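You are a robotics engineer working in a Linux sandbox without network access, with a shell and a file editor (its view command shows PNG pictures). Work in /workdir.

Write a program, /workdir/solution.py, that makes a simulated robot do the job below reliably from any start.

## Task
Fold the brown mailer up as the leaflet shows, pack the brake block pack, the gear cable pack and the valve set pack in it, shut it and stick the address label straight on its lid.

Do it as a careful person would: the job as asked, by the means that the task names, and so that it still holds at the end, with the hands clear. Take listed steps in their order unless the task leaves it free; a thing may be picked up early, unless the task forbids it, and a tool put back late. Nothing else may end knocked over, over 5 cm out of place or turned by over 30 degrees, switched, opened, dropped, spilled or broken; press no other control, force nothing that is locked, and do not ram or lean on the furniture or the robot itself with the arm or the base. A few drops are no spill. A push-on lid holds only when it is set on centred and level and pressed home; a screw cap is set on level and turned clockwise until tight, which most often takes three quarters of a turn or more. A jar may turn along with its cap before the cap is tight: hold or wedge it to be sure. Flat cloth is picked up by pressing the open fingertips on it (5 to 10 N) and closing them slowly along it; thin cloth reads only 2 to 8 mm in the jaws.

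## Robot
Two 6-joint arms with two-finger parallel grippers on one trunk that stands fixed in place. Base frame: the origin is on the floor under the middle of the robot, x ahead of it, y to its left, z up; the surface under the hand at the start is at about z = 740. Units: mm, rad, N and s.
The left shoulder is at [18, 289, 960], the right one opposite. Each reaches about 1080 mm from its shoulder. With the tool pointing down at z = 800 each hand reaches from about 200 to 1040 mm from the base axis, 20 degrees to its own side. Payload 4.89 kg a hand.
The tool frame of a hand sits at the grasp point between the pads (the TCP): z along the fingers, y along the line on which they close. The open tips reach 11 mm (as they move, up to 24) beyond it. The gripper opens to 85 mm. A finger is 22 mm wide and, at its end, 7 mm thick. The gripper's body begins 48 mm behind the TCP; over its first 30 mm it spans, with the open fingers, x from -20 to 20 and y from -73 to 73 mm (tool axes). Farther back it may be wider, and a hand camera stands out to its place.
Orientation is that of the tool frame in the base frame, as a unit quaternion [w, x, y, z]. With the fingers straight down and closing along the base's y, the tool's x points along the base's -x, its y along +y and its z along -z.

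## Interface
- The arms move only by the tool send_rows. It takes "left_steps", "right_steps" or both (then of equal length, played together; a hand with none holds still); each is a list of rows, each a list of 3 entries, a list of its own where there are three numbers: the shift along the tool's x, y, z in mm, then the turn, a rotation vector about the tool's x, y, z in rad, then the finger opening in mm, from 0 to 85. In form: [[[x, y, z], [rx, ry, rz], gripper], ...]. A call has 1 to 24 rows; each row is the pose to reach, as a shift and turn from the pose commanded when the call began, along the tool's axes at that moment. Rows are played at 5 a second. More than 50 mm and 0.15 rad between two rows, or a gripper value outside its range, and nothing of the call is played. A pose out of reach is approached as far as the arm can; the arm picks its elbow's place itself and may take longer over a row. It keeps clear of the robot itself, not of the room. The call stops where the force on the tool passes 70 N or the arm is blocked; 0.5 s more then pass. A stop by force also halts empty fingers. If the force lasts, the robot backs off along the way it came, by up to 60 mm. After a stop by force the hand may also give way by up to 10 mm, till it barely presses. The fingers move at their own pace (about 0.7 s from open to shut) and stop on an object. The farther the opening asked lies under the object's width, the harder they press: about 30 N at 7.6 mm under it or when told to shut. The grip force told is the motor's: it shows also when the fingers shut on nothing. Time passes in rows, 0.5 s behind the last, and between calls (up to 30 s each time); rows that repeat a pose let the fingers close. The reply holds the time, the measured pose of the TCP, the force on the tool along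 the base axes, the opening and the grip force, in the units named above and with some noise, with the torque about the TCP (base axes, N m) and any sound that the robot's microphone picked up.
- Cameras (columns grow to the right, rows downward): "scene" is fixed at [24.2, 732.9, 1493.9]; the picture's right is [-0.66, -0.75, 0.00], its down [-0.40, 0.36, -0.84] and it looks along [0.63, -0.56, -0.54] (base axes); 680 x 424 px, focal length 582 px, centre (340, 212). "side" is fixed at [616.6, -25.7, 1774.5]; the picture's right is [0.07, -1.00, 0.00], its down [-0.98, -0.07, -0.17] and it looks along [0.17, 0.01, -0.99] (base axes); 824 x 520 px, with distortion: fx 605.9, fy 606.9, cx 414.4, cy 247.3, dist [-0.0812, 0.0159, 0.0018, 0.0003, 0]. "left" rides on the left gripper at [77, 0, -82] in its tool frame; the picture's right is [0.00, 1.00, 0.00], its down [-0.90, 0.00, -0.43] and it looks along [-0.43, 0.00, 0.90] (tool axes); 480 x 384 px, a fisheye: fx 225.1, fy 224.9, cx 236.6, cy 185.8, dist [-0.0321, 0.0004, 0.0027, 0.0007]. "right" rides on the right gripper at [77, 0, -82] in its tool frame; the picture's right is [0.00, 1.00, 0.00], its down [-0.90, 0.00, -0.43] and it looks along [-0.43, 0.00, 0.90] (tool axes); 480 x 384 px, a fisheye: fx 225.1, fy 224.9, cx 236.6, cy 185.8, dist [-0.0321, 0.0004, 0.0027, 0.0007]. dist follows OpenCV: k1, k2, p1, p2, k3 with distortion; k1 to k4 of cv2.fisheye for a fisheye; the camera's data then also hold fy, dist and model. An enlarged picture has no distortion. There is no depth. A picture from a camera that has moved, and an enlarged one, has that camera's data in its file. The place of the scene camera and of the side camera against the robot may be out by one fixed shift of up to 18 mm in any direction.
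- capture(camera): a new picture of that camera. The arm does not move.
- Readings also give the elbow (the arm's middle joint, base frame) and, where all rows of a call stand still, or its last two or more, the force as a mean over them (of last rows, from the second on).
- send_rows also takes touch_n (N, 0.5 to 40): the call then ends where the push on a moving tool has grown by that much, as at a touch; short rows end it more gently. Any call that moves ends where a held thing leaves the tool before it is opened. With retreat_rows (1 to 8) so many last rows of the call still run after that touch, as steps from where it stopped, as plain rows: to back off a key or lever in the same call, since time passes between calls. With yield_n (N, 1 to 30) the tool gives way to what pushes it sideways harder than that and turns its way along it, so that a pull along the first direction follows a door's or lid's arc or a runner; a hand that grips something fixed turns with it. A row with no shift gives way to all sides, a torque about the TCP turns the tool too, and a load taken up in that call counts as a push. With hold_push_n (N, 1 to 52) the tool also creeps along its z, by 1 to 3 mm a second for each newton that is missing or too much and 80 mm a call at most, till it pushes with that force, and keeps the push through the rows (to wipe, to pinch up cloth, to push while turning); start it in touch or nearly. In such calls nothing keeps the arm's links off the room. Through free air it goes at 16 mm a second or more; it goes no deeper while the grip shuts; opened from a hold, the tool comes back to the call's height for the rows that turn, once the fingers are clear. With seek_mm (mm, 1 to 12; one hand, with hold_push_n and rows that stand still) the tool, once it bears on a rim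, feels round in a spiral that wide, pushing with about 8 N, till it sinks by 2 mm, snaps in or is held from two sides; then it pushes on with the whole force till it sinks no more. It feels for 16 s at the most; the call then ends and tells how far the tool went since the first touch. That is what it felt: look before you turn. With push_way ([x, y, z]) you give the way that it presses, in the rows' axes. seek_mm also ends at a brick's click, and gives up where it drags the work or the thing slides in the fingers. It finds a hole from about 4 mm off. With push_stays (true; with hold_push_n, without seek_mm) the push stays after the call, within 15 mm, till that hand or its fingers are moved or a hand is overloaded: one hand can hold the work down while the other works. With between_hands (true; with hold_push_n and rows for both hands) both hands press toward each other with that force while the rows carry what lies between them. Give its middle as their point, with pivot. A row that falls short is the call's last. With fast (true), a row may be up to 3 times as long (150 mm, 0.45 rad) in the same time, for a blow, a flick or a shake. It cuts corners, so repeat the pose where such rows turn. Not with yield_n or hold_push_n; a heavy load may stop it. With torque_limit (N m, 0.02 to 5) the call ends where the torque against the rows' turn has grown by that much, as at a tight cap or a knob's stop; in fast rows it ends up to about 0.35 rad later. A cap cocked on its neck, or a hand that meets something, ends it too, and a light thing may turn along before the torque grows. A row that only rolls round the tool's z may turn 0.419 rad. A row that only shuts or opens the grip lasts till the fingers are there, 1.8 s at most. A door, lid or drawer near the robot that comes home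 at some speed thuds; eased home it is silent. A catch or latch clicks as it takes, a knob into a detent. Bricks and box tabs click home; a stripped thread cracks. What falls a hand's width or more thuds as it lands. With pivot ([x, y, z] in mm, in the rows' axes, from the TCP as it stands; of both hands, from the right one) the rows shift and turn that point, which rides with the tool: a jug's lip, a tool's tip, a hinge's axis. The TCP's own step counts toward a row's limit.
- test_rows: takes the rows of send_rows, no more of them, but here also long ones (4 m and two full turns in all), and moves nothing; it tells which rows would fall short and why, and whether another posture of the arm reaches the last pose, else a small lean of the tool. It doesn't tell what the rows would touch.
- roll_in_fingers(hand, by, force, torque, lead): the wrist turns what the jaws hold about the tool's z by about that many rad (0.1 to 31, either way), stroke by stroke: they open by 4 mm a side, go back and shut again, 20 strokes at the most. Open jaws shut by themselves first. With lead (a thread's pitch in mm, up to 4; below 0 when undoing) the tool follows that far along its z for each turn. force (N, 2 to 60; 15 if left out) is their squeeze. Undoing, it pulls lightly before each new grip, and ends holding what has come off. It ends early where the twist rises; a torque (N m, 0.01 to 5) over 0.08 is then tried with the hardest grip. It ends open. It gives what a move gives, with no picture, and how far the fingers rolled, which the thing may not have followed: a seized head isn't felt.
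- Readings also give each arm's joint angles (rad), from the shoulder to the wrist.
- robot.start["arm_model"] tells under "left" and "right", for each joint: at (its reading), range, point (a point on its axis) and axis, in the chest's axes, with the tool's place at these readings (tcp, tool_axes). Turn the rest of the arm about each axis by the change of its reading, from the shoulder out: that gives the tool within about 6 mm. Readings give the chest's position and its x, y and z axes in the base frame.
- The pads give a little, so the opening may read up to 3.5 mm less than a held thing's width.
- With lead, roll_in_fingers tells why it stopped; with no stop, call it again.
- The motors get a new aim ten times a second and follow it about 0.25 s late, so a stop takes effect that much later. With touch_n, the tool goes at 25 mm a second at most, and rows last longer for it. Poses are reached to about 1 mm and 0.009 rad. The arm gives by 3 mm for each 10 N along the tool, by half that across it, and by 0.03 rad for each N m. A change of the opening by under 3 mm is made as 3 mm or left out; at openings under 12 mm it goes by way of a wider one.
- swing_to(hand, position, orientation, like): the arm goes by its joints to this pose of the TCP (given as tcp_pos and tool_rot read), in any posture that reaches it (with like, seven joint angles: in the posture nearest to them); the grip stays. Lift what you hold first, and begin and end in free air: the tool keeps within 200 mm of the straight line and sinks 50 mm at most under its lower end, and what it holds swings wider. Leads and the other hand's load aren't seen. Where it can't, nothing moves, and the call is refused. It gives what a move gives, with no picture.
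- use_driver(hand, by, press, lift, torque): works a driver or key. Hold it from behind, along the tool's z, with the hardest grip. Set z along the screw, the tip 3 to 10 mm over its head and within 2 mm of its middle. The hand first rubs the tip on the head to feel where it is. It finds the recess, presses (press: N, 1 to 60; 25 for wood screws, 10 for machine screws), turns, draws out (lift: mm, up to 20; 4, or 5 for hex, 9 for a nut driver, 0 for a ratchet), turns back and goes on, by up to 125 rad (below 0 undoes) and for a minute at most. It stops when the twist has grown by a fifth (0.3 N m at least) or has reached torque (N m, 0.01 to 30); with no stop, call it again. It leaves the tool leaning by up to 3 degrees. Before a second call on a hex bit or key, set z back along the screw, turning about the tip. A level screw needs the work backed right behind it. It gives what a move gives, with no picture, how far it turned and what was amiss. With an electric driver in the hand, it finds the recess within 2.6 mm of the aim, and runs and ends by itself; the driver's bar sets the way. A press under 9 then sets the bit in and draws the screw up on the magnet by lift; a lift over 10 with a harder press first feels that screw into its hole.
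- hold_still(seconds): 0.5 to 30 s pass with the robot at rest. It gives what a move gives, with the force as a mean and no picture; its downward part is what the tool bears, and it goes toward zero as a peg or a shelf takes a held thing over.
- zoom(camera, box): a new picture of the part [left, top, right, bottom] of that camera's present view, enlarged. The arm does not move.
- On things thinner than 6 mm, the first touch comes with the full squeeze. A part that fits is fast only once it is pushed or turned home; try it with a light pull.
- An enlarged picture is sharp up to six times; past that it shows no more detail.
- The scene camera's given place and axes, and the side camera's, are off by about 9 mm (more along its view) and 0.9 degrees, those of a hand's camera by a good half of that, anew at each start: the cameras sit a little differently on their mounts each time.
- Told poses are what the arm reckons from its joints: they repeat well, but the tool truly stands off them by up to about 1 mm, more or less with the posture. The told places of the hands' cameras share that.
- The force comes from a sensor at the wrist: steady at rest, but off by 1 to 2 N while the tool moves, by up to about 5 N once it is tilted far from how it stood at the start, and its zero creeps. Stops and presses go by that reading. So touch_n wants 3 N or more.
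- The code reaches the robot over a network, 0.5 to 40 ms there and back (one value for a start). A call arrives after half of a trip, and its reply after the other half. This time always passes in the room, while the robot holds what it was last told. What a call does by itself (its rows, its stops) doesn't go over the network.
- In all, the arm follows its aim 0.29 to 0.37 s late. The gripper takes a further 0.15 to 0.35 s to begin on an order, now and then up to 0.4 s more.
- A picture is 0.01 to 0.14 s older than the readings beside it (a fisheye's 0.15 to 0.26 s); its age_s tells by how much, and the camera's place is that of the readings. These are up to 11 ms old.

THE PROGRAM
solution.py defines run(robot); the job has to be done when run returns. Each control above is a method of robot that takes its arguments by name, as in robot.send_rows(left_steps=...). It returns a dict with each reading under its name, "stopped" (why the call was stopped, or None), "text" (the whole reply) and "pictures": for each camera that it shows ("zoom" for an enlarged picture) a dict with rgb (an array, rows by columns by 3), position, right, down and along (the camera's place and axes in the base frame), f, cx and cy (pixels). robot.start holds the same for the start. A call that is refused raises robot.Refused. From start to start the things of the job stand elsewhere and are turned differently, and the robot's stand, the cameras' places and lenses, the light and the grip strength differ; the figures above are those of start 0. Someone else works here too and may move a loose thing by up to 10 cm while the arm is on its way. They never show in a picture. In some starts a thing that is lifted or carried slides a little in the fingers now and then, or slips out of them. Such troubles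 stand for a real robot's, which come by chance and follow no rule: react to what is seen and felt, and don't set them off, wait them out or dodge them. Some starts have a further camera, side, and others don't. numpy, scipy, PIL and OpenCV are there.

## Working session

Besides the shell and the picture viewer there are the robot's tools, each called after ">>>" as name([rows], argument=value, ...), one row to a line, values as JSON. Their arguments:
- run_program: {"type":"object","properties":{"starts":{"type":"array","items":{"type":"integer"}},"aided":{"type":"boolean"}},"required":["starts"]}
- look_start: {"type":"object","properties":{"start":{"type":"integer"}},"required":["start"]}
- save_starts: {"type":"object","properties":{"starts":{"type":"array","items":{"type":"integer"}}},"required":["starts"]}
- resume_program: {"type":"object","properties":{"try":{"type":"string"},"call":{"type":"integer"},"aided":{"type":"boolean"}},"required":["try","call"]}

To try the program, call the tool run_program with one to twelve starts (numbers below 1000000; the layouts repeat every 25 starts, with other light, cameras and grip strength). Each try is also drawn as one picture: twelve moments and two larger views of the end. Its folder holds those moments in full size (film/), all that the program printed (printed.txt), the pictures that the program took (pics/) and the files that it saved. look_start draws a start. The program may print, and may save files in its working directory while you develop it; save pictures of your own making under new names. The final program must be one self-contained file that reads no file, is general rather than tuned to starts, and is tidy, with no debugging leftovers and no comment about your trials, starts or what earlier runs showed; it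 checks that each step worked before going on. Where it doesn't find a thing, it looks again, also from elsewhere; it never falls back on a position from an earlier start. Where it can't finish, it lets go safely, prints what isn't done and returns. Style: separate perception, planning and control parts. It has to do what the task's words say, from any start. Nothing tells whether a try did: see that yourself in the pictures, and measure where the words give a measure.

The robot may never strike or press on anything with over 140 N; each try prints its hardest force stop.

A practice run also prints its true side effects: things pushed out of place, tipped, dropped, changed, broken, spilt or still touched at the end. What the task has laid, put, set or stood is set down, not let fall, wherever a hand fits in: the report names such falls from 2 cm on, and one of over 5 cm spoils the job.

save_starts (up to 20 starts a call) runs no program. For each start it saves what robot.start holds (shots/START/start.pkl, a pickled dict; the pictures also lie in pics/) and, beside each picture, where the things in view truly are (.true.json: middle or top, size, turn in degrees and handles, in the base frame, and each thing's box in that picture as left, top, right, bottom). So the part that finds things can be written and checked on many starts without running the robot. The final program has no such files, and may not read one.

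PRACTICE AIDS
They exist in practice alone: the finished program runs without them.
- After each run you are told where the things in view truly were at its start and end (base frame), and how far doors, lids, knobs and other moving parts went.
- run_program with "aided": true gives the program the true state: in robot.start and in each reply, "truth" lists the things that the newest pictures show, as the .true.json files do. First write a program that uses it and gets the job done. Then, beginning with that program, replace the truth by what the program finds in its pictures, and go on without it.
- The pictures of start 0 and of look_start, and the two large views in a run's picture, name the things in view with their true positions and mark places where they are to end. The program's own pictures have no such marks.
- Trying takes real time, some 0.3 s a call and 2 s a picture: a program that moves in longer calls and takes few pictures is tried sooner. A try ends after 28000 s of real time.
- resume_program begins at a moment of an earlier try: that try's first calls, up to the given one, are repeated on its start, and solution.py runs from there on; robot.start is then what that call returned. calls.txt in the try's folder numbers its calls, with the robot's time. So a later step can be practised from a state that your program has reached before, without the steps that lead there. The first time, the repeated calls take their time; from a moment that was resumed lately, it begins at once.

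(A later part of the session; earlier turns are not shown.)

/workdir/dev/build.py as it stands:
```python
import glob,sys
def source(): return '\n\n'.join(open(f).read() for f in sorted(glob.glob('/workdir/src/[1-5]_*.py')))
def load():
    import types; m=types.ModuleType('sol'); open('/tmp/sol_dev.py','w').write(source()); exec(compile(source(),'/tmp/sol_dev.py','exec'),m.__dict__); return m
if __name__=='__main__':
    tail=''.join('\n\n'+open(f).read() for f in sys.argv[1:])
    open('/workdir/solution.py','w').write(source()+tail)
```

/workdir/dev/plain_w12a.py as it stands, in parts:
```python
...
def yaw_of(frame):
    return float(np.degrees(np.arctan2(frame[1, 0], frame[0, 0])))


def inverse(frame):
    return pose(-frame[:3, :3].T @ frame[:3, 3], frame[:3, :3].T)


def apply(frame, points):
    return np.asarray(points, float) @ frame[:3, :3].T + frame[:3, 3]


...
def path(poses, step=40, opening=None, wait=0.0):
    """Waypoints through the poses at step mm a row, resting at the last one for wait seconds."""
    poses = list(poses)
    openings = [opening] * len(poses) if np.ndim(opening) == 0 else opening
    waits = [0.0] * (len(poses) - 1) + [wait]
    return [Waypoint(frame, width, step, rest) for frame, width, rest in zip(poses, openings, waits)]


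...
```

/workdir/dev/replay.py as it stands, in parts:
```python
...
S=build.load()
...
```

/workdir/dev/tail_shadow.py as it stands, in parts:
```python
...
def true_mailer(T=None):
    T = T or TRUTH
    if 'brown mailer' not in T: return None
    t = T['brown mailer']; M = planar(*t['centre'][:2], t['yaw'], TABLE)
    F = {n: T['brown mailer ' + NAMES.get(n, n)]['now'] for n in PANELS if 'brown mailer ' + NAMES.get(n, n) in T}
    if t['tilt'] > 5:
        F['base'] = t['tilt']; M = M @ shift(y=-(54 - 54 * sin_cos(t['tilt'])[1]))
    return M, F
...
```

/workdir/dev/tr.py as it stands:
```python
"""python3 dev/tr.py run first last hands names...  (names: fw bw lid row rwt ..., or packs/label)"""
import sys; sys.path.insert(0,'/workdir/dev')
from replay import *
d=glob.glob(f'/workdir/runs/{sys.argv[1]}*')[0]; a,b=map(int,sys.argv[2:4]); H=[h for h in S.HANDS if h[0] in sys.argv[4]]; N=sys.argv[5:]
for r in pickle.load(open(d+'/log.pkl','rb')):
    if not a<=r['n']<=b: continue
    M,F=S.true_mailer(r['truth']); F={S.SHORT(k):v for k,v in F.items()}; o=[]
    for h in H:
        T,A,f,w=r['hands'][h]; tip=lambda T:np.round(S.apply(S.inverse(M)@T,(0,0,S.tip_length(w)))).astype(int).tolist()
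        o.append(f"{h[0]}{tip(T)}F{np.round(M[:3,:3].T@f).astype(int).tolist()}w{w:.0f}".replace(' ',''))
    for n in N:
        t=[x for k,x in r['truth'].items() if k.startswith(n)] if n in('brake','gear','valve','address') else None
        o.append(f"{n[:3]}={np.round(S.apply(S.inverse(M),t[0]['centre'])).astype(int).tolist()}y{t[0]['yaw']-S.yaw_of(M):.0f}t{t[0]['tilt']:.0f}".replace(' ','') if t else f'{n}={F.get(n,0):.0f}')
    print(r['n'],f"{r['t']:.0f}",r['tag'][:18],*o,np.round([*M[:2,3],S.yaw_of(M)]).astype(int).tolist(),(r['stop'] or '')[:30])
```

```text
truly, at the start (base frame, mm): brown mailer middle [783.0, 23.0, 741.0], turned -147.0 degrees; brake block pack middle [931.0, -325.0, 749.0], turned -176.0 degrees; brown mailer inside top [785.0, 20.0, 743.0], turned -147.0 degrees; gear cable pack middle [734.0, -380.0, 748.0], turned 166.0 degrees; valve set pack middle [780.0, -265.0, 748.0], turned -53.0 degrees; address label middle [799.0, 341.0, 800.0], turned -109.0 degrees; brown mailer right front ear middle [643.0, 29.0, 741.0], turned to -0.0 degrees (shut 90.0, open 0.0); brown mailer front wall middle [737.0, 93.0, 741.0], turned to 0.0 degrees (shut 90.0, open 0.0); brown mailer right lid wing middle [788.0, -172.0, 741.0], turned to 0.0 degrees (shut 90.0, open 0.0); brown mailer right outer wall middle [680.0, -44.0, 741.0], turned to -0.0 degrees (shut 90.0, open 0.0); brown mailer right wall top middle [653.0, -62.0, 741.0], turned to 0.0 degrees (shut 90.0, open 0.0); brown mailer right inner wall middle [626.0, -80.0, 741.0], turned to 0.0 degrees (shut 90.0, open 0.0); brown mailer right back ear middle [733.0, -108.0, 741.0], turned to 0.0 degrees (shut 90.0, open 0.0); brown mailer left front ear middle [832.0, 155.0, 741.0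], turned to -0.0 degrees (shut 90.0, open 0.0); label stand middle [829.0, 330.0, 770.0], turned -109.0 degrees
truly, at the end (base frame, mm): brown mailer middle [652.0, -1.0, 741.0], turned -91.0 degrees; brake block pack middle [660.0, 48.0, 752.0], turned 179.0 degrees; brown mailer inside top [656.0, -1.0, 743.0], turned -91.0 degrees; gear cable pack middle [658.0, -45.0, 751.0], turned 179.0 degrees; valve set pack middle [659.0, 5.0, 751.0], turned -2.0 degrees; address label middle [651.0, -17.0, 800.0], turned -91.0 degrees; brown mailer right wall top middle [651.0, -92.0, 800.0], turned to 94.2 degrees (shut 90.0, open 0.0); brown mailer left wall top middle [653.0, 89.0, 800.0], turned to 93.6 degrees (shut 90.0, open 0.0); brown mailer right outer wall middle [651.0, -95.0, 771.0], turned to 89.6 degrees (shut 90.0, open 0.0); brown mailer right front ear middle [620.0, -91.0, 770.0], turned to 89.5 degrees (shut 90.0, open 0.0); brown mailer left outer wall middle [653.0, 92.0, 771.0], turned to 89.5 degrees (shut 90.0, open 0.0); brown mailer left front ear middle [623.0, 89.0, 770.0], turned to 89.5 degrees (shut 90.0, open 0.0); brown mailer right lid wing middle [652.0, -83.0, 777.0], turned to 90.0 degrees (shut 90.0, open 0.0); brown mailer right inner wall middle [651.0, -88.0, 771.0], turned to 85.1 degrees (shut 90.0, open 0.0); brown mailer left lid wing middle [654.0, 81.0, 777.0], turned to 89.4 degrees (shut 90.0, open 0.0); brown mailer left inner wall middle [653.0, 85.0, 771.0], turned to 85.7 degrees (shut 90.0, open 0.0)
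truly, parts that move: brown mailer right front ear turns from 90 (shut) to 0 (open) degrees: -0 at the start, -75.6 to 154.4 on the way, 89.5 at the end; brown mailer front wall turns from 90 (shut) to 0 (open) degrees: 0 at the start, 0 to 160.3 on the way, 89.3 at the end; brown mailer right lid wing turns from 90 (shut) to 0 (open) degrees: 0 at the start, 0 to 158.6 on the way, 90 at the end; brown mailer right outer wall turns from 90 (shut) to 0 (open) degrees: -0 at the start, -0 to 90.4 on the way, 89.6 at the end; brown mailer right wall top turns from 90 (shut) to 0 (open) degrees: 0 at the start, 0 to 99.4 on the way, 94.2 at the end; brown mailer right inner wall turns from 90 (shut) to 0 (open) degrees: 0 at the start, 0 to 99.8 on the way, 85.1 at the end; brown mailer right back ear turns from 90 (shut) to 0 (open) degrees: 0 at the start, -20.9 to 151.8 on the way, 89.5 at the end; brown mailer left front ear turns from 90 (shut) to 0 (open) degrees: -0 at the start, -75.6 to 156.3 on the way, 89.5 at the end
[0] find the; [40] bring the; [68] fold front; [95] fold back; [125] fold the; [157] fold side; [228] put packs; [300] fold the; [340] shut the; [355] stick label; The mailer is folded, packed, shut and labelled.
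[379] t=857 end

start 119: the program ran to its end; ended at 853 s after 381 calls; force stops 0; side effects: none; picture: runs/098_start119/film.png
truly, at the start (base frame, mm): brown mailer middle [743.0, 77.0, 741.0], turned -128.0 degrees; brake block pack middle [679.0, -308.0, 749.0], turned -13.0 degrees; brown mailer inside top [747.0, 74.0, 743.0], turned -128.0 degrees; gear cable pack middle [876.0, -356.0, 748.0], turned 35.0 degrees; valve set pack middle [816.0, -226.0, 748.0], turned 134.0 degrees; address label middle [916.0, 318.0, 800.0], turned -74.0 degrees; brown mailer front wall middle [678.0, 128.0, 741.0], turned to 0.0 degrees (shut 90.0, open 0.0); brown mailer left front ear middle [750.0, 217.0, 741.0], turned to -0.0 degrees (shut 90.0, open 0.0); brown mailer right front ear middle [608.0, 39.0, 741.0], turned to -0.0 degrees (shut 90.0, open 0.0); brown mailer right inner wall middle [626.0, -71.0, 741.0], turned to 0.0 degrees (shut 90.0, open 0.0); brown mailer left outer wall middle [820.0, 173.0, 741.0], turned to -0.0 degrees (shut 90.0, open 0.0); brown mailer left wall top middle [840.0, 199.0, 741.0], turned to 0.0 degrees (shut 90.0, open 0.0); brown mailer right wall top middle [646.0, -45.0, 741.0], turned to 0.0 degrees (shut 90.0, open 0.0); brown mailer left inner wall middle [860.0, 224.0, 741.0], turned to 0.0 degrees (shut 90.0, open 0.0); brown mailer right outer wall middle [667.0, -20.0, 741.0], turned to -0.0 degrees (shut 90.0, open 0.0); brown mailer right back ear middle [737.0, -63.0, 741.0], turned to 0.0 degrees (shut 90.0, open 0.0)
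truly, at the end (base frame, mm): brown mailer middle [650.0, 30.0, 741.0], turned -91.0 degrees; brake block pack middle [658.0, 77.0, 752.0], turned -1.0 degrees; brown mailer inside top [654.0, 30.0, 743.0], turned -91.0 degrees; gear cable pack middle [657.0, -15.0, 751.0], turned -1.0 degrees; valve set pack middle [657.0, 34.0, 751.0], turned 179.0 degrees; address label middle [649.0, 14.0, 800.0], turned -91.0 degrees; brown mailer right wall top middle [650.0, -61.0, 800.0], turned to 94.4 degrees (shut 90.0, open 0.0); brown mailer left wall top middle [651.0, 120.0, 800.0], turned to 93.3 degrees (shut 90.0, open 0.0); brown mailer right outer wall middle [649.0, -64.0, 771.0], turned to 89.6 degrees (shut 90.0, open 0.0); brown mailer left outer wall middle [651.0, 123.0, 771.0], turned to 89.5 degrees (shut 90.0, open 0.0); brown mailer right front ear middle [619.0, -60.0, 770.0], turned to 89.5 degrees (shut 90.0, open 0.0); brown mailer left front ear middle [621.0, 120.0, 770.0], turned to 89.5 degrees (shut 90.0, open 0.0); brown mailer right lid wing middle [651.0, -53.0, 777.0], turned to 89.2 degrees (shut 90.0, open 0.0); brown mailer left lid wing middle [652.0, 112.0, 777.0], turned to 90.0 degrees (shut 90.0, open 0.0); brown mailer right inner wall middle [650.0, -57.0, 771.0], turned to 84.9 degrees (shut 90.0, open 0.0); brown mailer left inner wall middle [651.0, 116.0, 771.0], turned to 86.0 degrees (shut 90.0, open 0.0)
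truly, parts that move: brown mailer front wall turns from 90 (shut) to 0 (open) degrees: 0 at the start, 0 to 160.5 on the way, 89.3 at the end; brown mailer left front ear turns from 90 (shut) to 0 (open) degrees: -0 at the start, -76.1 to 157.1 on the way, 89.5 at the end; brown mailer right front ear turns from 90 (shut) to 0 (open) degrees: -0 at the start, -76.1 to 154.6 on the way, 89.5 at the end; brown mailer right inner wall turns from 90 (shut) to 0 (open) degrees: 0 at the start, 0 to 100 on the way, 84.9 at the end; brown mailer left outer wall turns from 90 (shut) to 0 (open) degrees: -0 at the start, -0 to 90.4 on the way, 89.5 at the end; brown mailer left wall top turns from 90 (shut) to 0 (open) degrees: 0 at the start, -0.7 to 99.6 on the way, 93.3 at the end; brown mailer right wall top turns from 90 (shut) to 0 (open) degrees: 0 at the start, 0 to 97.6 on the way, 94.4 at the end; brown mailer left inner wall turns from 90 (shut) to 0 (open) degrees: 0 at the start, 0 to 100 on the way, 86 at the end
[0] find the; [40] bring the; [54] fold front; [82] fold back; [112] fold the; [144] fold side; [206] put packs; Starting a step over: stopped in row 8 (right hand): the held thing left the tool; the commanded pose is now the measured one
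  [251] BAD pack NONE  gear 
  [255] BAD pack NONE  gear 
[302] fold the; [342] shut the; [357] stick label; The mailer is folded, packed, shut and labelled.
[381] t=853 end

start 121: the program ran to its end; ended at 220 s after 111 calls; force stops 1, the hardest at 70 N; side effects: none; picture: runs/098_start121/film.png
truly, at the start (base frame, mm): brown mailer middle [846.0, -23.0, 741.0], turned 52.0 degrees; brake block pack middle [832.0, -356.0, 749.0], turned -159.0 degrees; brown mailer inside top [842.0, -20.0, 743.0], turned 52.0 degrees; gear cable pack middle [1007.0, -365.0, 748.0], turned -83.0 degrees; valve set pack middle [941.0, -217.0, 748.0], turned 74.0 degrees; address label middle [772.0, 364.0, 800.0], turned -124.0 degrees; brown mailer tuck flap middle [653.0, 127.0, 741.0], turned to -0.0 degrees (shut 90.0, open 0.0); brown mailer lid middle [715.0, 79.0, 741.0], turned to -0.0 degrees (shut 90.0, open 0.0); brown mailer left lid wing middle [651.0, -2.0, 741.0], turned to 0.0 degrees (shut 90.0, open 0.0); brown mailer right lid wing middle [778.0, 161.0, 741.0], turned to 0.0 degrees (shut 90.0, open 0.0); brown mailer left inner wall middle [730.0, -171.0, 741.0], turned to 0.0 degrees (shut 90.0, open 0.0); brown mailer back wall middle [780.0, 29.0, 741.0], turned to -0.0 degrees (shut 90.0, open 0.0); brown mailer left wall top middle [750.0, -146.0, 741.0], turned to 0.0 degrees (shut 90.0, open 0.0); brown mailer left back ear middle [711.0, -62.0, 741.0], turned to 0.0 degrees (shut 90.0, open 0.0); label stand middle [798.0, 346.0, 770.0], turned -124.0 degrees; brown mailer left front ear middle [840.0, -163.0, 741.0], turned to -0.0 degrees (shut 90.0, open 0.0)
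truly, at the end (base frame, mm): brown mailer middle [769.0, -27.0, 766.0], turned -81.0 degrees; brake block pack middle [832.0, -356.0, 749.0], turned -159.0 degrees; brown mailer inside top [773.0, -26.0, 766.0], turned -81.0 degrees; gear cable pack middle [1007.0, -365.0, 748.0], turned -83.0 degrees; valve set pack middle [941.0, -217.0, 748.0], turned 74.0 degrees; address label middle [772.0, 364.0, 800.0], turned -124.0 degrees; brown mailer right front ear middle [744.0, -146.0, 818.0], turned to -5.3 degrees (shut 90.0, open 0.0); brown mailer left front ear middle [707.0, 78.0, 818.0], turned to -5.3 degrees (shut 90.0, open 0.0); brown mailer left inner wall middle [739.0, 159.0, 766.0], turned to -0.0 degrees (shut 90.0, open 0.0); brown mailer right inner wall middle [800.0, -213.0, 766.0], turned to 0.0 degrees (shut 90.0, open 0.0); brown mailer left wall top middle [744.0, 127.0, 766.0], turned to -0.2 degrees (shut 90.0, open 0.0); brown mailer right wall top middle [794.0, -181.0, 766.0], turned to 0.4 degrees (shut 90.0, open 0.0); brown mailer left outer wall middle [749.0, 94.0, 766.0], turned to 0.1 degrees (shut 90.0, open 0.0); brown mailer right outer wall middle [789.0, -149.0, 766.0], turned to 0.0 degrees (shut 90.0, open 0.0); label stand middle [798.0, 346.0, 770.0], turned -124.0 degrees; brown mailer left back ear middle [826.0, 97.0, 742.0], turned to 0.1 degrees (shut 90.0, open 0.0)
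truly, parts that move: brown mailer tuck flap turns from 90 (shut) to 0 (open) degrees: -0 at the start, -0 to 0.2 on the way, 0.2 at the end; brown mailer lid turns from 90 (shut) to 0 (open) degrees: -0 at the start, -0 to 0.5 on the way, 0.1 at the end; brown mailer left lid wing turns from 90 (shut) to 0 (open) degrees: 0 at the start, 0 to 0.3 on the way, 0.3 at the end; brown mailer right lid wing turns from 90 (shut) to 0 (open) degrees: 0 at the start, 0 to 0.3 on the way, 0.3 at the end; brown mailer left inner wall turns from 90 (shut) to 0 (open) degrees: 0 at the start, 0 to 0.1 on the way, -0 at the end; brown mailer back wall turns from 90 (shut) to 0 (open) degrees: -0 at the start, -0.1 to 59.7 on the way, 26.3 at the end; brown mailer left wall top turns from 90 (shut) to 0 (open) degrees: 0 at the start, -0.2 to 0 on the way, -0.2 at the end; brown mailer left back ear turns from 90 (shut) to 0 (open) degrees: 0 at the start, 0 to 0.1 on the way, 0.1 at the end
[0] find the; [40] bring the; [82] fold front;   [105] STOP stopped in row 11 (left hand): the force on the tool passed its limit at 70 N (the reading
Starting a step over: stopped in row 11 (left hand): the force on the tool passed its limit at 70 N (the readings are from after the stop); the commanded pose is now the measured one
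Stopped: a path is out of reach of the right arm. Not done: fold the front wall, fold the back wall, fold the ears, fold the side walls, put the packs in, fold the wings and the tuck, shut the lid, stick the label on.
[111] t=220 end

start 122: the program ran to its end; ended at 859 s after 374 calls; force stops 0; side effects: none; picture: runs/098_start122/film.png
truly, at the start (base frame, mm): brown mailer middle [763.0, -85.0, 741.0], turned -86.0 degrees; brake block pack middle [918.0, -394.0, 749.0], turned -87.0 degrees; brown mailer inside top [767.0, -85.0, 743.0], turned -86.0 degrees; gear cable pack middle [790.0, -357.0, 748.0], turned -85.0 degrees; valve set pack middle [704.0, -407.0, 748.0], turned -41.0 degrees; address label middle [873.0, 215.0, 800.0], turned -72.0 degrees; brown mailer left front ear middle [674.0, 23.0, 741.0], turned to -0.0 degrees (shut 90.0, open 0.0); brown mailer left inner wall middle [751.0, 102.0, 741.0], turned to 0.0 degrees (shut 90.0, open 0.0); brown mailer left wall top middle [753.0, 70.0, 741.0], turned to 0.0 degrees (shut 90.0, open 0.0); brown mailer left outer wall middle [755.0, 37.0, 741.0], turned to -0.0 degrees (shut 90.0, open 0.0); brown mailer right front ear middle [689.0, -204.0, 741.0], turned to -0.0 degrees (shut 90.0, open 0.0); brown mailer front wall middle [680.0, -91.0, 741.0], turned to 0.0 degrees (shut 90.0, open 0.0); brown mailer right inner wall middle [775.0, -273.0, 741.0], turned to 0.0 degrees (shut 90.0, open 0.0); brown mailer right wall top middle [773.0, -241.0, 741.0], turned to 0.0 degrees (shut 90.0, open 0.0); brown mailer right outer wall middle [771.0, -208.0, 741.0], turned to -0.0 degrees (shut 90.0, open 0.0); brown mailer left back ear middle [838.0, 33.0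, 741.0], turned to 0.0 degrees (shut 90.0, open 0.0)
truly, at the end (base frame, mm): brown mailer middle [651.0, -9.0, 741.0], turned -90.0 degrees; brake block pack middle [656.0, 38.0, 752.0], turned 180.0 degrees; brown mailer inside top [655.0, -9.0, 743.0], turned -90.0 degrees; gear cable pack middle [655.0, -54.0, 751.0], turned -180.0 degrees; valve set pack middle [657.0, -5.0, 751.0], turned 0.0 degrees; address label middle [648.0, -25.0, 800.0], turned -90.0 degrees; brown mailer right wall top middle [650.0, -100.0, 800.0], turned to 94.2 degrees (shut 90.0, open 0.0); brown mailer left wall top middle [652.0, 81.0, 800.0], turned to 93.5 degrees (shut 90.0, open 0.0); brown mailer right outer wall middle [650.0, -103.0, 771.0], turned to 89.6 degrees (shut 90.0, open 0.0); brown mailer left outer wall middle [652.0, 84.0, 771.0], turned to 89.5 degrees (shut 90.0, open 0.0); brown mailer right front ear middle [620.0, -99.0, 770.0], turned to 89.5 degrees (shut 90.0, open 0.0); brown mailer left front ear middle [621.0, 81.0, 770.0], turned to 89.5 degrees (shut 90.0, open 0.0); brown mailer right lid wing middle [651.0, -91.0, 777.0], turned to 89.8 degrees (shut 90.0, open 0.0); brown mailer left lid wing middle [653.0, 72.0, 777.0], turned to 91.2 degrees (shut 90.0, open 0.0); brown mailer right inner wall middle [650.0, -96.0, 771.0], turned to 85.1 degrees (shut 90.0, open 0.0); brown mailer left inner wall middle [652.0, 77.0, 771.0], turned to 85.8 degrees (shut 90.0, open 0.0)
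truly, parts that move: brown mailer left front ear turns from 90 (shut) to 0 (open) degrees: -0 at the start, -77.2 to 158.2 on the way, 89.5 at the end; brown mailer left inner wall turns from 90 (shut) to 0 (open) degrees: 0 at the start, 0 to 100.2 on the way, 85.8 at the end; brown mailer left wall top turns from 90 (shut) to 0 (open) degrees: 0 at the start, -0.7 to 99.6 on the way, 93.5 at the end; brown mailer left outer wall turns from 90 (shut) to 0 (open) degrees: -0 at the start, -0 to 90.4 on the way, 89.5 at the end; brown mailer right front ear turns from 90 (shut) to 0 (open) degrees: -0 at the start, -77.2 to 156.9 on the way, 89.5 at the end; brown mailer front wall turns from 90 (shut) to 0 (open) degrees: 0 at the start, 0 to 160.8 on the way, 89.3 at the end; brown mailer right inner wall turns from 90 (shut) to 0 (open) degrees: 0 at the start, 0 to 99.9 on the way, 85.1 at the end; brown mailer right wall top turns from 90 (shut) to 0 (open) degrees: 0 at the start, 0 to 96.9 on the way, 94.2 at the end
[0] find the; [46] bring the; [67] fold front; [95] fold back; [125] fold the; [157] fold side; [220] put packs; [294] fold the; [334] shut the; [350] stick label; The mailer is folded, packed, shut and labelled.
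[374] t=859 end

start 123: the program ran to its end; ended at 911 s after 404 calls; force stops 0; side effects: none; picture: runs/098_start123/film.png
truly, at the start (base frame, mm): brown mailer middle [738.0, -36.0, 741.0], turned -116.0 degrees; brake block pack middle [809.0, -323.0, 749.0], turned -60.0 degrees; brown mailer inside top [741.0, -38.0, 743.0], turned -116.0 degrees; gear cable pack middle [664.0, -326.0, 748.0], turned -128.0 degrees; valve set pack middle [897.0, -327.0, 748.0], turned -171.0 degrees; address label middle [872.0, 230.0, 800.0], turned -67.0 degrees; brown mailer left front ear middle [714.0, 102.0, 741.0], turned to -0.0 degrees (shut 90.0, open 0.0); brown mailer front wall middle [663.0, 1.0, 741.0], turned to 0.0 degrees (shut 90.0, open 0.0); brown mailer right front ear middle [614.0, -102.0, 741.0], turned to -0.0 degrees (shut 90.0, open 0.0); brown mailer left outer wall middle [792.0, 74.0, 741.0], turned to -0.0 degrees (shut 90.0, open 0.0); brown mailer left wall top middle [807.0, 104.0, 741.0], turned to 0.0 degrees (shut 90.0, open 0.0); brown mailer left inner wall middle [821.0, 133.0, 741.0], turned to 0.0 degrees (shut 90.0, open 0.0); brown mailer right inner wall middle [654.0, -205.0, 741.0], turned to 0.0 degrees (shut 90.0, open 0.0); brown mailer right outer wall middle [683.0, -146.0, 741.0], turned to -0.0 degrees (shut 90.0, open 0.0); brown mailer right wall top middle [669.0, -176.0, 741.0], turned to 0.0 degrees (shut 90.0, open 0.0)
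truly, at the end (base frame, mm): brown mailer middle [650.0, 3.0, 741.0], turned -92.0 degrees; brake block pack middle [656.0, 48.0, 752.0], turned -2.0 degrees; brown mailer inside top [654.0, 3.0, 743.0], turned -92.0 degrees; gear cable pack middle [655.0, -44.0, 751.0], turned 178.0 degrees; valve set pack middle [658.0, 4.0, 751.0], turned 178.0 degrees; address label middle [647.0, -15.0, 800.0], turned -92.0 degrees; brown mailer left wall top middle [652.0, 93.0, 800.0], turned to 93.3 degrees (shut 90.0, open 0.0); brown mailer right wall top middle [647.0, -87.0, 800.0], turned to 94.6 degrees (shut 90.0, open 0.0); brown mailer left front ear middle [622.0, 94.0, 770.0], turned to 89.5 degrees (shut 90.0, open 0.0); brown mailer left outer wall middle [652.0, 97.0, 771.0], turned to 89.5 degrees (shut 90.0, open 0.0); brown mailer right outer wall middle [647.0, -90.0, 771.0], turned to 89.6 degrees (shut 90.0, open 0.0); brown mailer right front ear middle [616.0, -86.0, 770.0], turned to 89.5 degrees (shut 90.0, open 0.0); brown mailer right lid wing middle [648.0, -79.0, 777.0], turned to 89.0 degrees (shut 90.0, open 0.0); brown mailer left lid wing middle [653.0, 85.0, 777.0], turned to 91.1 degrees (shut 90.0, open 0.0); brown mailer left inner wall middle [652.0, 90.0, 771.0], turned to 86.0 degrees (shut 90.0, open 0.0); brown mailer right inner wall middle [647.0, -83.0, 771.0], turned to 84.7 degrees (shut 90.0, open 0.0)
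truly, parts that move: brown mailer left front ear turns from 90 (shut) to 0 (open) degrees: -0 at the start, -75.9 to 156.6 on the way, 89.5 at the end; brown mailer front wall turns from 90 (shut) to 0 (open) degrees: 0 at the start, 0 to 160.4 on the way, 89.3 at the end; brown mailer right front ear turns from 90 (shut) to 0 (open) degrees: -0 at the start, -75.9 to 155.4 on the way, 89.5 at the end; brown mailer left outer wall turns from 90 (shut) to 0 (open) degrees: -0 at the start, -0 to 90.4 on the way, 89.5 at the end; brown mailer left wall top turns from 90 (shut) to 0 (open) degrees: 0 at the start, -0.7 to 99.6 on the way, 93.3 at the end; brown mailer left inner wall turns from 90 (shut) to 0 (open) degrees: 0 at the start, 0 to 101.6 on the way, 86 at the end; brown mailer right inner wall turns from 90 (shut) to 0 (open) degrees: 0 at the start, 0 to 100.2 on the way, 84.7 at the end; brown mailer right outer wall turns from 90 (shut) to 0 (open) degrees: -0 at the start, -0 to 90.4 on the way, 89.6 at the end
[0] find the;   [31] BAD label_on_stand NONE  
[43] bring the; [88] fold front; [116] fold back; [146] fold the; [178] fold side; [251] put packs; [324] fold the; [365] shut the; [380] stick label; The mailer is folded, packed, shut and labelled.
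[404] t=910 end

start 124: the program ran to its end; ended at 277 s after 153 calls; force stops 0; side effects: none; picture: runs/098_start124/film.png
truly, at the start (base frame, mm): brown mailer middle [867.0, 99.0, 741.0], turned 60.0 degrees; brake block pack middle [691.0, -293.0, 749.0], turned -72.0 degrees; brown mailer inside top [863.0, 101.0, 743.0], turned 60.0 degrees; gear cable pack middle [873.0, -259.0, 748.0], turned 9.0 degrees; valve set pack middle [790.0, -182.0, 748.0], turned -12.0 degrees; address label middle [942.0, 380.0, 800.0], turned -99.0 degrees; brown mailer tuck flap middle [655.0, 220.0, 741.0], turned to -0.0 degrees (shut 90.0, open 0.0); brown mailer left inner wall middle [774.0, -64.0, 741.0], turned to 0.0 degrees (shut 90.0, open 0.0); brown mailer left lid wing middle [671.0, 91.0, 741.0], turned to 0.0 degrees (shut 90.0, open 0.0); brown mailer lid middle [723.0, 181.0, 741.0], turned to -0.0 degrees (shut 90.0, open 0.0); brown mailer left wall top middle [790.0, -36.0, 741.0], turned to 0.0 degrees (shut 90.0, open 0.0); brown mailer left outer wall middle [806.0, -8.0, 741.0], turned to -0.0 degrees (shut 90.0, open 0.0); brown mailer right lid wing middle [774.0, 271.0, 741.0], turned to 0.0 degrees (shut 90.0, open 0.0); brown mailer left front ear middle [882.0, -40.0, 741.0], turned to -0.0 degrees (shut 90.0, open 0.0); brown mailer left back ear middle [739.0, 41.0, 741.0], turned to 0.0 degrees (shut 90.0, open 0.0); brown mailer back wall middle [794.0, 141.0, 741.0], turned to -0.0 degrees (shut 90.0, open 0.0)
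truly, at the end (base frame, mm): brown mailer middle [731.0, 81.0, 742.0], turned -9.0 degrees; brake block pack middle [691.0, -293.0, 749.0], turned -72.0 degrees; brown mailer inside top [731.0, 85.0, 743.0], turned -9.0 degrees; gear cable pack middle [873.0, -259.0, 748.0], turned 9.0 degrees; valve set pack middle [790.0, -182.0, 748.0], turned -12.0 degrees; address label middle [942.0, 380.0, 800.0], turned -99.0 degrees; brown mailer left lid wing middle [656.0, 262.0, 742.0], turned to 0.1 degrees (shut 90.0, open 0.0); brown mailer tuck flap middle [771.0, 321.0, 742.0], turned to 0.1 degrees (shut 90.0, open 0.0); brown mailer lid middle [758.0, 244.0, 742.0], turned to 0.0 degrees (shut 90.0, open 0.0); brown mailer left back ear middle [632.0, 181.0, 742.0], turned to 0.1 degrees (shut 90.0, open 0.0); brown mailer front wall middle [717.0, -1.0, 742.0], turned to 0.0 degrees (shut 90.0, open 0.0); brown mailer back wall middle [744.0, 163.0, 742.0], turned to -0.0 degrees (shut 90.0, open 0.0); brown mailer right lid wing middle [860.0, 227.0, 742.0], turned to 0.1 degrees (shut 90.0, open 0.0); brown mailer right front ear middle [829.0, -19.0, 742.0], turned to 0.1 degrees (shut 90.0, open 0.0); brown mailer left front ear middle [605.0, 19.0, 742.0], turned to 0.0 degrees (shut 90.0, open 0.0); brown mailer left outer wall middle [609.0, 101.0, 742.0], turned to 0.0 degrees (shut 90.0, open 0.0)
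truly, parts that move: brown mailer tuck flap turns from 90 (shut) to 0 (open) degrees: -0 at the start, -0 to 0.1 on the way, 0.1 at the end; brown mailer left inner wall turns from 90 (shut) to 0 (open) degrees: 0 at the start, 0 to 0.1 on the way, 0.1 at the end; brown mailer left lid wing turns from 90 (shut) to 0 (open) degrees: 0 at the start, 0 to 0.1 on the way, 0.1 at the end; brown mailer lid turns from 90 (shut) to 0 (open) degrees: -0 at the start, -0 to -0 on the way, 0 at the end; brown mailer left wall top turns from 90 (shut) to 0 (open) degrees: 0 at the start, -0.1 to 0 on the way, -0 at the end; brown mailer left outer wall turns from 90 (shut) to 0 (open) degrees: -0 at the start, -0 to -0 on the way, 0 at the end; brown mailer right lid wing turns from 90 (shut) to 0 (open) degrees: 0 at the start, 0 to 0.1 on the way, 0.1 at the end; brown mailer left front ear turns from 90 (shut) to 0 (open) degrees: -0 at the start, -0 to 0.2 on the way, 0 at the end
[0] find the; [40] bring the; Stopped: the mailer does not follow the fingers. Not done: bring the mailer to the edge of the table, fold the front wall, fold the back wall, fold the ears, fold the side walls, put the packs in, fold the wings and the tuck, shut the lid, stick the label on.
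[153] t=277 end
```

```bash
cd /workdir && export OMP_NUM_THREADS=1; python3 dev/tr.py 098_start121 76 111 rl fw bw base rfe | cut -c1-150; echo; python3 dev/tr.py 098_start124 40 153 rl | grep -A0 "drag/" | awk 'NR%3==0' | cut -c1-130
```

```text
76 142 drag/seat l[-182,20,35]F[0,-1,-1]w0 r[119,0,35]F[-1,0,0]w0 fw=0 bw=-0 base=0 rfe=0 [736, -53, -78] 
77 143 drag/seat l[-182,20,7]F[0,0,0]w0 r[119,-1,7]F[0,0,0]w0 fw=0 bw=-0 base=0 rfe=0 [736, -53, -78] 
78 148 drag/seat l[-189,28,20]F[0,0,-1]w0 r[109,-13,20]F[0,0,-1]w0 fw=-0 bw=-0 base=0 rfe=0 [725, -35, -89] 
79 150 go_home/drag l[-241,-33,190]F[0,0,2]w0 r[228,-41,191]F[0,0,0]w0 fw=-0 bw=-0 base=0 rfe=0 [725, -35, -89] 
83 155 hold/attempt l[8,88,76]F[1,0,1]w0 r[229,-41,191]F[0,0,0]w0 fw=-0 bw=-0 base=0 rfe=0 [725, -35, -89] 
84 159 feel/hold l[8,88,6]F[0,0,2]w0 r[229,-41,191]F[1,0,1]w0 fw=-0 bw=-0 base=0 rfe=0 [725, -35, -89] stopped in row 10 (left hand):
85 160 bear_down/hold l[8,88,5]F[-1,-1,15]w0 r[230,-41,190]F[0,0,1]w0 fw=-0 bw=-0 base=0 rfe=0 [725, -35, -89] 
86 161 bear_down/hold l[8,88,5]F[-1,-2,19]w0 r[230,-41,190]F[0,0,1]w0 fw=-0 bw=-0 base=0 rfe=0 [725, -35, -89] 
87 162 bear_down/hold l[8,88,5]F[-1,-3,21]w0 r[230,-42,190]F[0,0,1]w0 fw=-0 bw=-0 base=0 rfe=0 [725, -35, -89] 
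90 169 attempt l[8,88,6]F[-1,-2,21]w0 r[37,-88,70]F[0,-1,-1]w0 fw=5 bw=29 base=29 rfe=0 [725, -35, -89] 
91 175 attempt l[7,88,6]F[-1,-3,20]w0 r[36,-32,132]F[0,-1,-1]w0 fw=5 bw=60 base=60 rfe=0 [725, -35, -89] 
92 179 attempt l[9,88,6]F[-2,-2,20]w0 r[35,-157,122]F[0,0,0]w0 fw=1 bw=28 base=28 rfe=0 [725, -35, -88] 
93 183 go_home/attempt l[-235,-31,189]F[0,1,2]w0 r[235,-39,190]F[0,0,1]w0 fw=1 bw=28 base=28 rfe=0 [725, -33, -89] 
97 188 hold/attempt l[-15,24,81]F[2,0,3]w0 r[235,-40,190]F[0,0,0]w0 fw=1 bw=28 base=28 rfe=0 [725, -33, -89] 
98 192 feel/hold l[-16,26,9]F[2,1,5]w0 r[234,-38,190]F[0,0,0]w0 fw=1 bw=27 base=0 rfe=0 [723, -34, -89] stopped in row 10 (left hand):
99 193 bear_down/hold l[-16,25,9]F[1,-4,21]w0 r[235,-38,190]F[1,0,0]w0 fw=1 bw=27 base=0 rfe=0 [723, -34, -89] 
100 194 bear_down/hold l[-16,24,9]F[1,-5,26]w0 r[234,-39,191]F[1,0,0]w0 fw=1 bw=27 base=0 rfe=0 [724, -34, -89] 
103 201 attempt l[-16,25,10]F[1,-1,26]w0 r[36,-110,15]F[1,-4,-4]w0 fw=22 bw=27 base=0 rfe=0 [725, -34, -88] 
104 206 attempt l[-16,25,9]F[2,1,23]w0 r[35,-29,42]F[0,-3,0]w0 fw=131 bw=27 base=0 rfe=0 [726, -34, -88] 
105 209 attempt l[-17,22,9]F[0,0,7]w0 r[35,-22,36]F[0,-2,4]w0 fw=140 bw=26 base=0 rfe=-13 [730, -34, -87] stopped in row 11 (left hand):
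106 211 let_go/attempt l[-55,7,62]F[2,1,3]w0 r[30,-78,102]F[-1,0,-1]w0 fw=77 bw=26 base=27 rfe=-5 [763, -28, -81] 
107 215 go_home/let_go l[-239,-39,190]F[0,0,1]w0 r[224,-112,188]F[1,0,1]w0 fw=77 bw=26 base=27 rfe=-5 [763, -28, -81] 

43 78 drag/bring_to_edge l[71,192,19]F[0,1,0]w0 r[-173,46,20]F[0,0,-1]w0 [844, 83, 38] 
49 86 drag/bring_to_edge l[22,181,7]F[0,0,1]w0 r[-70,-88,8]F[0,0,0]w0 [844, 83, 38] 
55 98 drag/bring_to_edge l[-29,252,35]F[0,1,0]w0 r[-52,-28,35]F[0,0,0]w0 [822, 78, 24] 
--
64 117 drag/bring_to_edge l[-40,194,19]F[0,1,-1]w0 r[-93,-72,20]F[0,0,0]w0 [756, 80, -2] 
70 124 drag/bring_to_edge l[-60,191,6]F[-1,-1,0]w0 r[-10,-89,7]F[0,0,0]w0 [756, 80, -2] 
76 136 drag/bring_to_edge l[-61,191,35]F[0,1,0]w0 r[2,-89,36]F[0,0,0]w0 [741, 81, -7] 
--
85 157 drag/bring_to_edge l[-59,193,20]F[0,0,0]w0 r[-46,-93,19]F[0,0,0]w0 [739, 81, -7] 
91 164 drag/bring_to_edge l[-59,192,6]F[-1,0,0]w0 r[-1,-89,7]F[0,0,0]w0 [739, 81, -7] 
97 175 drag/bring_to_edge l[-61,182,34]F[-1,0,0]w0 r[0,-88,35]F[0,0,0]w0 [737, 81, -8] 
--
106 195 drag/bring_to_edge l[-60,182,19]F[-1,0,0]w0 r[-39,-94,19]F[0,0,0]w0 [735, 81, -8] 
112 203 drag/bring_to_edge l[-59,183,7]F[-1,-1,0]w0 r[-1,-88,7]F[0,0,0]w0 [735, 81, -8] 
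118 214 drag/bring_to_edge l[-59,181,35]F[-1,-1,-1]w0 r[0,-89,35]F[0,0,0]w0 [735, 81, -8] 
--
127 233 drag/bring_to_edge l[-62,182,20]F[-1,-1,0]w0 r[-37,-94,19]F[0,-1,-1]w0 [734, 81, -9] 
133 240 drag/bring_to_edge l[-62,181,7]F[-1,0,0]w0 r[1,-88,7]F[0,0,0]w0 [734, 81, -9] 
139 251 drag/bring_to_edge l[-62,181,34]F[-1,0,1]w0 r[0,-88,34]F[0,0,-1]w0 [734, 81, -9] 
--
148 272 drag/bring_to_edge l[-61,172,19]F[0,0,0]w0 r[-32,-94,19]F[0,0,-1]w0 [731, 81, -9] 
```

View /workdir/runs/098_start124/film.png

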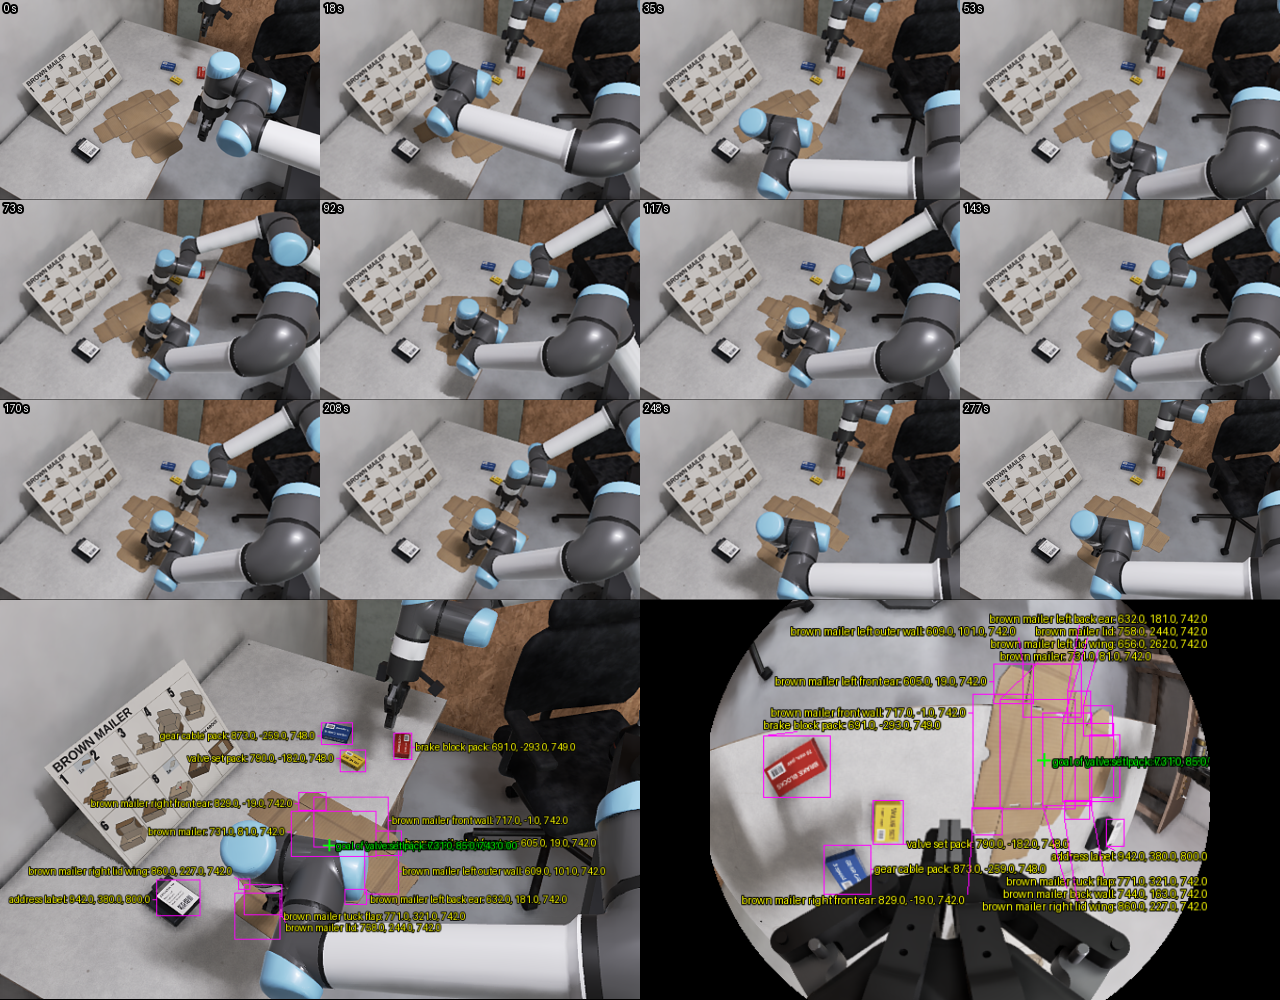

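```bash
cd /workdir && export OMP_NUM_THREADS=1; python3 - <<'E'
import pickle,numpy as np
L=pickle.load(open('runs/098_start124/log.pkl','rb'))
for r in L:
    if r['n'] in (50,57,64,71,78,148):
        T=r['truth']; print(r['n'],T['brown mailer']['centre'],T['brown mailer']['yaw'],T['brown mailer']['tilt'],T['brown mailer']['foot_top_z'],{k[13:]:(v['centre'][2],v.get('now')) for k,v in T.items() if k.startswith('brown mailer left') and v['n']==r['n']})
for r in L:
    if 55<=r['n']<=78: print(r['n'],r['tag'],[np.round(r['hands'][h][0][:3,3]).tolist() for h in('left','right')])
E
python3 -c "
import json;d=json.load(open('/workdir/dev/layouts.json'));print(d['24'])"; ls runs/098_start124/pics/*.png | tail -3
```

```text
50 [822.0, 78.0, 742.0] 24.0 0 [740.0, 743.0] {'left inner wall': (742.0, 0.1), 'left lid wing': (742.0, 0.1), 'left wall top': (742.0, -0.1), 'left outer wall': (742.0, -0.0), 'left front ear': (742.0, 0.2), 'left back ear': (742.0, 0.1)}
57 [783.0, 74.0, 742.0] 5.0 0 [740.0, 743.0] {'left inner wall': (742.0, 0.1), 'left lid wing': (742.0, 0.1), 'left wall top': (741.0, -0.0), 'left outer wall': (741.0, -0.0), 'left front ear': (742.0, 0.2), 'left back ear': (742.0, 0.1)}
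64 [756.0, 80.0, 742.0] -2.0 0 [740.0, 743.0] {'left inner wall': (742.0, 0.1), 'left lid wing': (742.0, 0.1), 'left wall top': (742.0, -0.0), 'left outer wall': (742.0, 0.0), 'left front ear': (741.0, -0.0), 'left back ear': (742.0, 0.1)}
71 [741.0, 81.0, 742.0] -7.0 0 [740.0, 743.0] {'left inner wall': (742.0, 0.1), 'left lid wing': (742.0, 0.1), 'left wall top': (742.0, -0.0), 'left outer wall': (742.0, 0.0), 'left front ear': (742.0, 0.0), 'left back ear': (742.0, 0.1)}
78 [739.0, 81.0, 742.0] -7.0 0 [740.0, 743.0] {'left lid wing': (742.0, 0.1), 'left wall top': (742.0, -0.0), 'left outer wall': (742.0, 0.0), 'left front ear': (742.0, 0.0), 'left back ear': (742.0, 0.1)}
148 [731.0, 81.0, 742.0] -9.0 0 [740.0, 743.0] {'left lid wing': (742.0, 0.1), 'left wall top': (742.0, -0.0), 'left outer wall': (742.0, 0.0), 'left front ear': (742.0, 0.0), 'left back ear': (742.0, 0.1)}
55 drag/bring_to_edge [[689.0, 296.0, 798.0], [782.0, 31.0, 799.0]]
56 drag/bring_to_edge [[689.0, 296.0, 771.0], [782.0, 31.0, 771.0]]
57 drag/bring_to_edge [[742.0, 331.0, 783.0], [659.0, 63.0, 783.0]]
58 go_home/drag [[716.0, 320.0, 953.0], [716.0, -166.0, 953.0]]
62 drag/bring_to_edge [[721.0, 260.0, 798.0], [777.0, -5.0, 799.0]]
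63 drag/bring_to_edge [[722.0, 260.0, 770.0], [777.0, -5.0, 770.0]]
64 drag/bring_to_edge [[719.0, 275.0, 783.0], [656.0, 12.0, 784.0]]
65 go_home/drag [[678.0, 324.0, 953.0], [679.0, -163.0, 953.0]]
69 drag/bring_to_edge [[698.0, 273.0, 798.0], [739.0, -8.0, 799.0]]
70 drag/bring_to_edge [[699.0, 273.0, 770.0], [739.0, -8.0, 771.0]]
71 drag/bring_to_edge [[700.0, 280.0, 783.0], [662.0, -2.0, 784.0]]
72 go_home/drag [[678.0, 325.0, 951.0], [678.0, -163.0, 953.0]]
76 drag/bring_to_edge [[699.0, 278.0, 799.0], [728.0, -8.0, 800.0]]
77 drag/bring_to_edge [[699.0, 278.0, 771.0], [728.0, -7.0, 771.0]]
78 drag/bring_to_edge [[700.0, 280.0, 783.0], [677.0, -5.0, 783.0]]
{'edge': [635, 644], 'cams': ['scene', 'right', 'left', 'side'], 'brown mailer': [867.0, 99.0, 741.0, 60.0], 'brake block pack': [691.0, -293.0, 749.0, -72.0], 'gear cable pack': [873.0, -259.0, 748.0, 9.0], 'valve set pack': [790.0, -182.0, 748.0, -12.0], 'address label': [942.0, 380.0, 800.0, -99.0]}
runs/098_start124/pics/177_right.png
runs/098_start124/pics/184_left.png
runs/098_start124/pics/185_right.png
```

```bash
cd /workdir && export OMP_NUM_THREADS=1; cat > dev/t19.py <<'E'
"""efficiency of drag strokes"""
import sys; sys.path.insert(0,'/workdir/dev')
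from replay import *
R=[]
for d in sorted(sum([glob.glob(f'/workdir/runs/{a}*') for a in sys.argv[1:]],[])):
    try: L=pickle.load(open(d+'/log.pkl','rb'))
    except: continue
    for i in range(1,len(L)-1):
        if L[i]['tag'].startswith('drag') and L[i+1]['tag'].startswith('go_home/drag'):
            j=i
            while L[j-1]['tag'].startswith('drag'): j-=1
            a=next(r for r in L[j:i+1] if r['hands']['left'][1][2,3]<775); b=L[i]
            M0,M1=S.true_mailer(a['truth'])[0],S.true_mailer(b['truth'])[0]
            p0={h:S.apply(a['hands'][h][1],(0,0,24))[:2] for h in S.HANDS}; p1={h:S.apply(b['hands'][h][1],(0,0,24))[:2] for h in S.HANDS}
            tr={h:np.linalg.norm(p1[h]-p0[h]) for h in S.HANDS}
            got={h:(S.apply(M1@S.inverse(M0),(*p0[h],740))[:2]-p0[h])@(p1[h]-p0[h])/max(tr[h],1)**2 for h in S.HANDS}
            ang=lambda p:np.degrees(np.arctan2(*(p['left']-p['right'])[::-1]))
            w=ang(p1)-ang(p0); H=max(tr,key=tr.get)
            R.append((d.split('start')[-1],b['n'],tr[H],min(tr.values())/tr[H],w,S.yaw_of(S.inverse(M0)@M1),np.linalg.norm(p0['left']-p0['right']),got[H],*[S.apply(S.inverse(M0),(*p0[h],740))[:2].round().astype(int).tolist() for h in S.HANDS]))
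A=np.array([r[2:8] for r in R],float); big=A[:,0]>30; A=A[big]; print(len(A))
for lo,hi in((0,.2),(.2,.4),(.4,.6),(.6,.8),(.8,1.01)):
    for turn in(0,1):
        k=(A[:,1]>=lo)&(A[:,1]<hi)&((np.abs(A[:,2])>8)==turn)
        if k.any(): print(f'ratio {lo}-{hi} turn={turn} n={k.sum()} eff',np.percentile(A[k,5],[0,25,50,100]).round(2),'turn eff',np.percentile(A[k,3]/A[k,2],[0,50]).round(2) if turn else '')
for r in R:
    if r[2]>30 and r[7]<0.45: print(r[:2],np.round(r[2:8],2).tolist(),r[8:])
E
python3 dev/t19.py 090 093 098
```

```text
85
ratio 0-0.2 turn=0 n=7 eff [0.   0.   0.03 0.43] turn eff 
ratio 0-0.2 turn=1 n=14 eff [0.   0.06 0.29 0.6 ] turn eff [-0.   0.3]
ratio 0.2-0.4 turn=0 n=1 eff [0.58 0.58 0.58 0.58] turn eff 
ratio 0.2-0.4 turn=1 n=17 eff [0.28 0.48 0.57 0.76] turn eff [0.1  0.58]
ratio 0.4-0.6 turn=0 n=2 eff [0.69 0.71 0.72 0.75] turn eff 
ratio 0.4-0.6 turn=1 n=13 eff [0.38 0.47 0.51 0.75] turn eff [0.09 0.57]
ratio 0.6-0.8 turn=0 n=2 eff [0.61 0.64 0.67 0.72] turn eff 
ratio 0.6-0.8 turn=1 n=10 eff [0.32 0.49 0.61 0.75] turn eff [0.14 0.59]
ratio 0.8-1.01 turn=0 n=14 eff [0.61 0.68 0.73 0.8 ] turn eff 
ratio 0.8-1.01 turn=1 n=5 eff [0.54 0.57 0.59 0.68] turn eff [0.51 0.61]
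('93', 50) [120.03, 0.05, 22.97, 6.0, 300.67, 0.27] ([-181, 11], [119, 29])
('93', 57) [76.75, 0.07, 14.6, 6.0, 300.67, 0.4] ([-181, -1], [119, 20])
('93', 64) [41.15, 0.16, 7.64, 3.0, 260.19, 0.43] ([-190, 20], [70, 29])
('95', 80) [133.3, 0.35, -20.27, -2.0, 273.13, 0.28] ([-181, 32], [68, -80])
('95', 87) [175.03, 0.49, -22.81, -2.0, 269.26, 0.38] ([-61, 89], [189, -10])
('95', 94) [180.81, 0.31, -29.68, -8.0, 272.03, 0.4] ([-71, 81], [189, 0])
('103', 43) [180.4, 0.36, -26.27, -6.0, 269.26, 0.41] ([-71, 79], [189, 10])
('109', 50) [157.86, 0.49, -46.0, -24.0, 281.6, 0.39] ([-59, 190], [-29, -90])
('112', 107) [156.85, 0.79, -55.88, -25.0, 299.67, 0.32] ([-60, 190], [69, -80])
('124', 43) [157.87, 0.39, -42.61, -22.0, 284.25, 0.41] ([59, 191], [-119, -30])
('124', 50) [168.52, 0.17, -38.86, -14.0, 284.6, 0.29] ([22, 180], [-70, -89])
('124', 57) [127.0, 0.5, -36.61, -19.0, 280.71, 0.42] ([-29, 251], [-52, -28])
('124', 64) [122.28, 0.12, -25.23, -7.0, 271.66, 0.31] ([-40, 190], [-9, -79])
('124', 71) [77.32, 0.09, -15.9, -5.0, 284.43, 0.3] ([-59, 191], [-10, -89])
('124', 78) [50.26, 0.04, -10.19, 0.0, 286.36, 0.04] ([-61, 190], [1, -89])
('124', 85) [46.07, 0.03, -9.2, 0.0, 286.36, 0.0] ([-58, 191], [0, -89])
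('124', 92) [44.86, 0.03, -9.06, -1.0, 286.36, 0.08] ([-58, 191], [-1, -89])
('124', 99) [42.35, 0.04, -8.49, -0.0, 276.59, 0.05] ([-60, 181], [0, -89])
('124', 106) [39.21, 0.01, -8.03, -0.0, 276.59, 0.0] ([-58, 182], [0, -89])
('124', 113) [38.97, 0.02, -7.98, -0.0, 276.59, 0.0] ([-58, 182], [0, -89])
('124', 120) [39.04, 0.04, -7.92, -1.0, 276.59, 0.07] ([-58, 181], [0, -89])
('124', 127) [37.58, 0.02, -7.68, 0.0, 276.59, 0.0] ([-61, 181], [1, -89])
('124', 134) [37.25, 0.01, -7.61, 0.0, 276.59, 0.0] ([-61, 181], [1, -89])
('124', 141) [36.76, 0.01, -7.52, 0.0, 276.59, 0.03] ([-61, 181], [0, -89])
('124', 148) [34.21, 0.04, -7.06, 0.0, 266.83, 0.06] ([-60, 171], [-1, -89])
```

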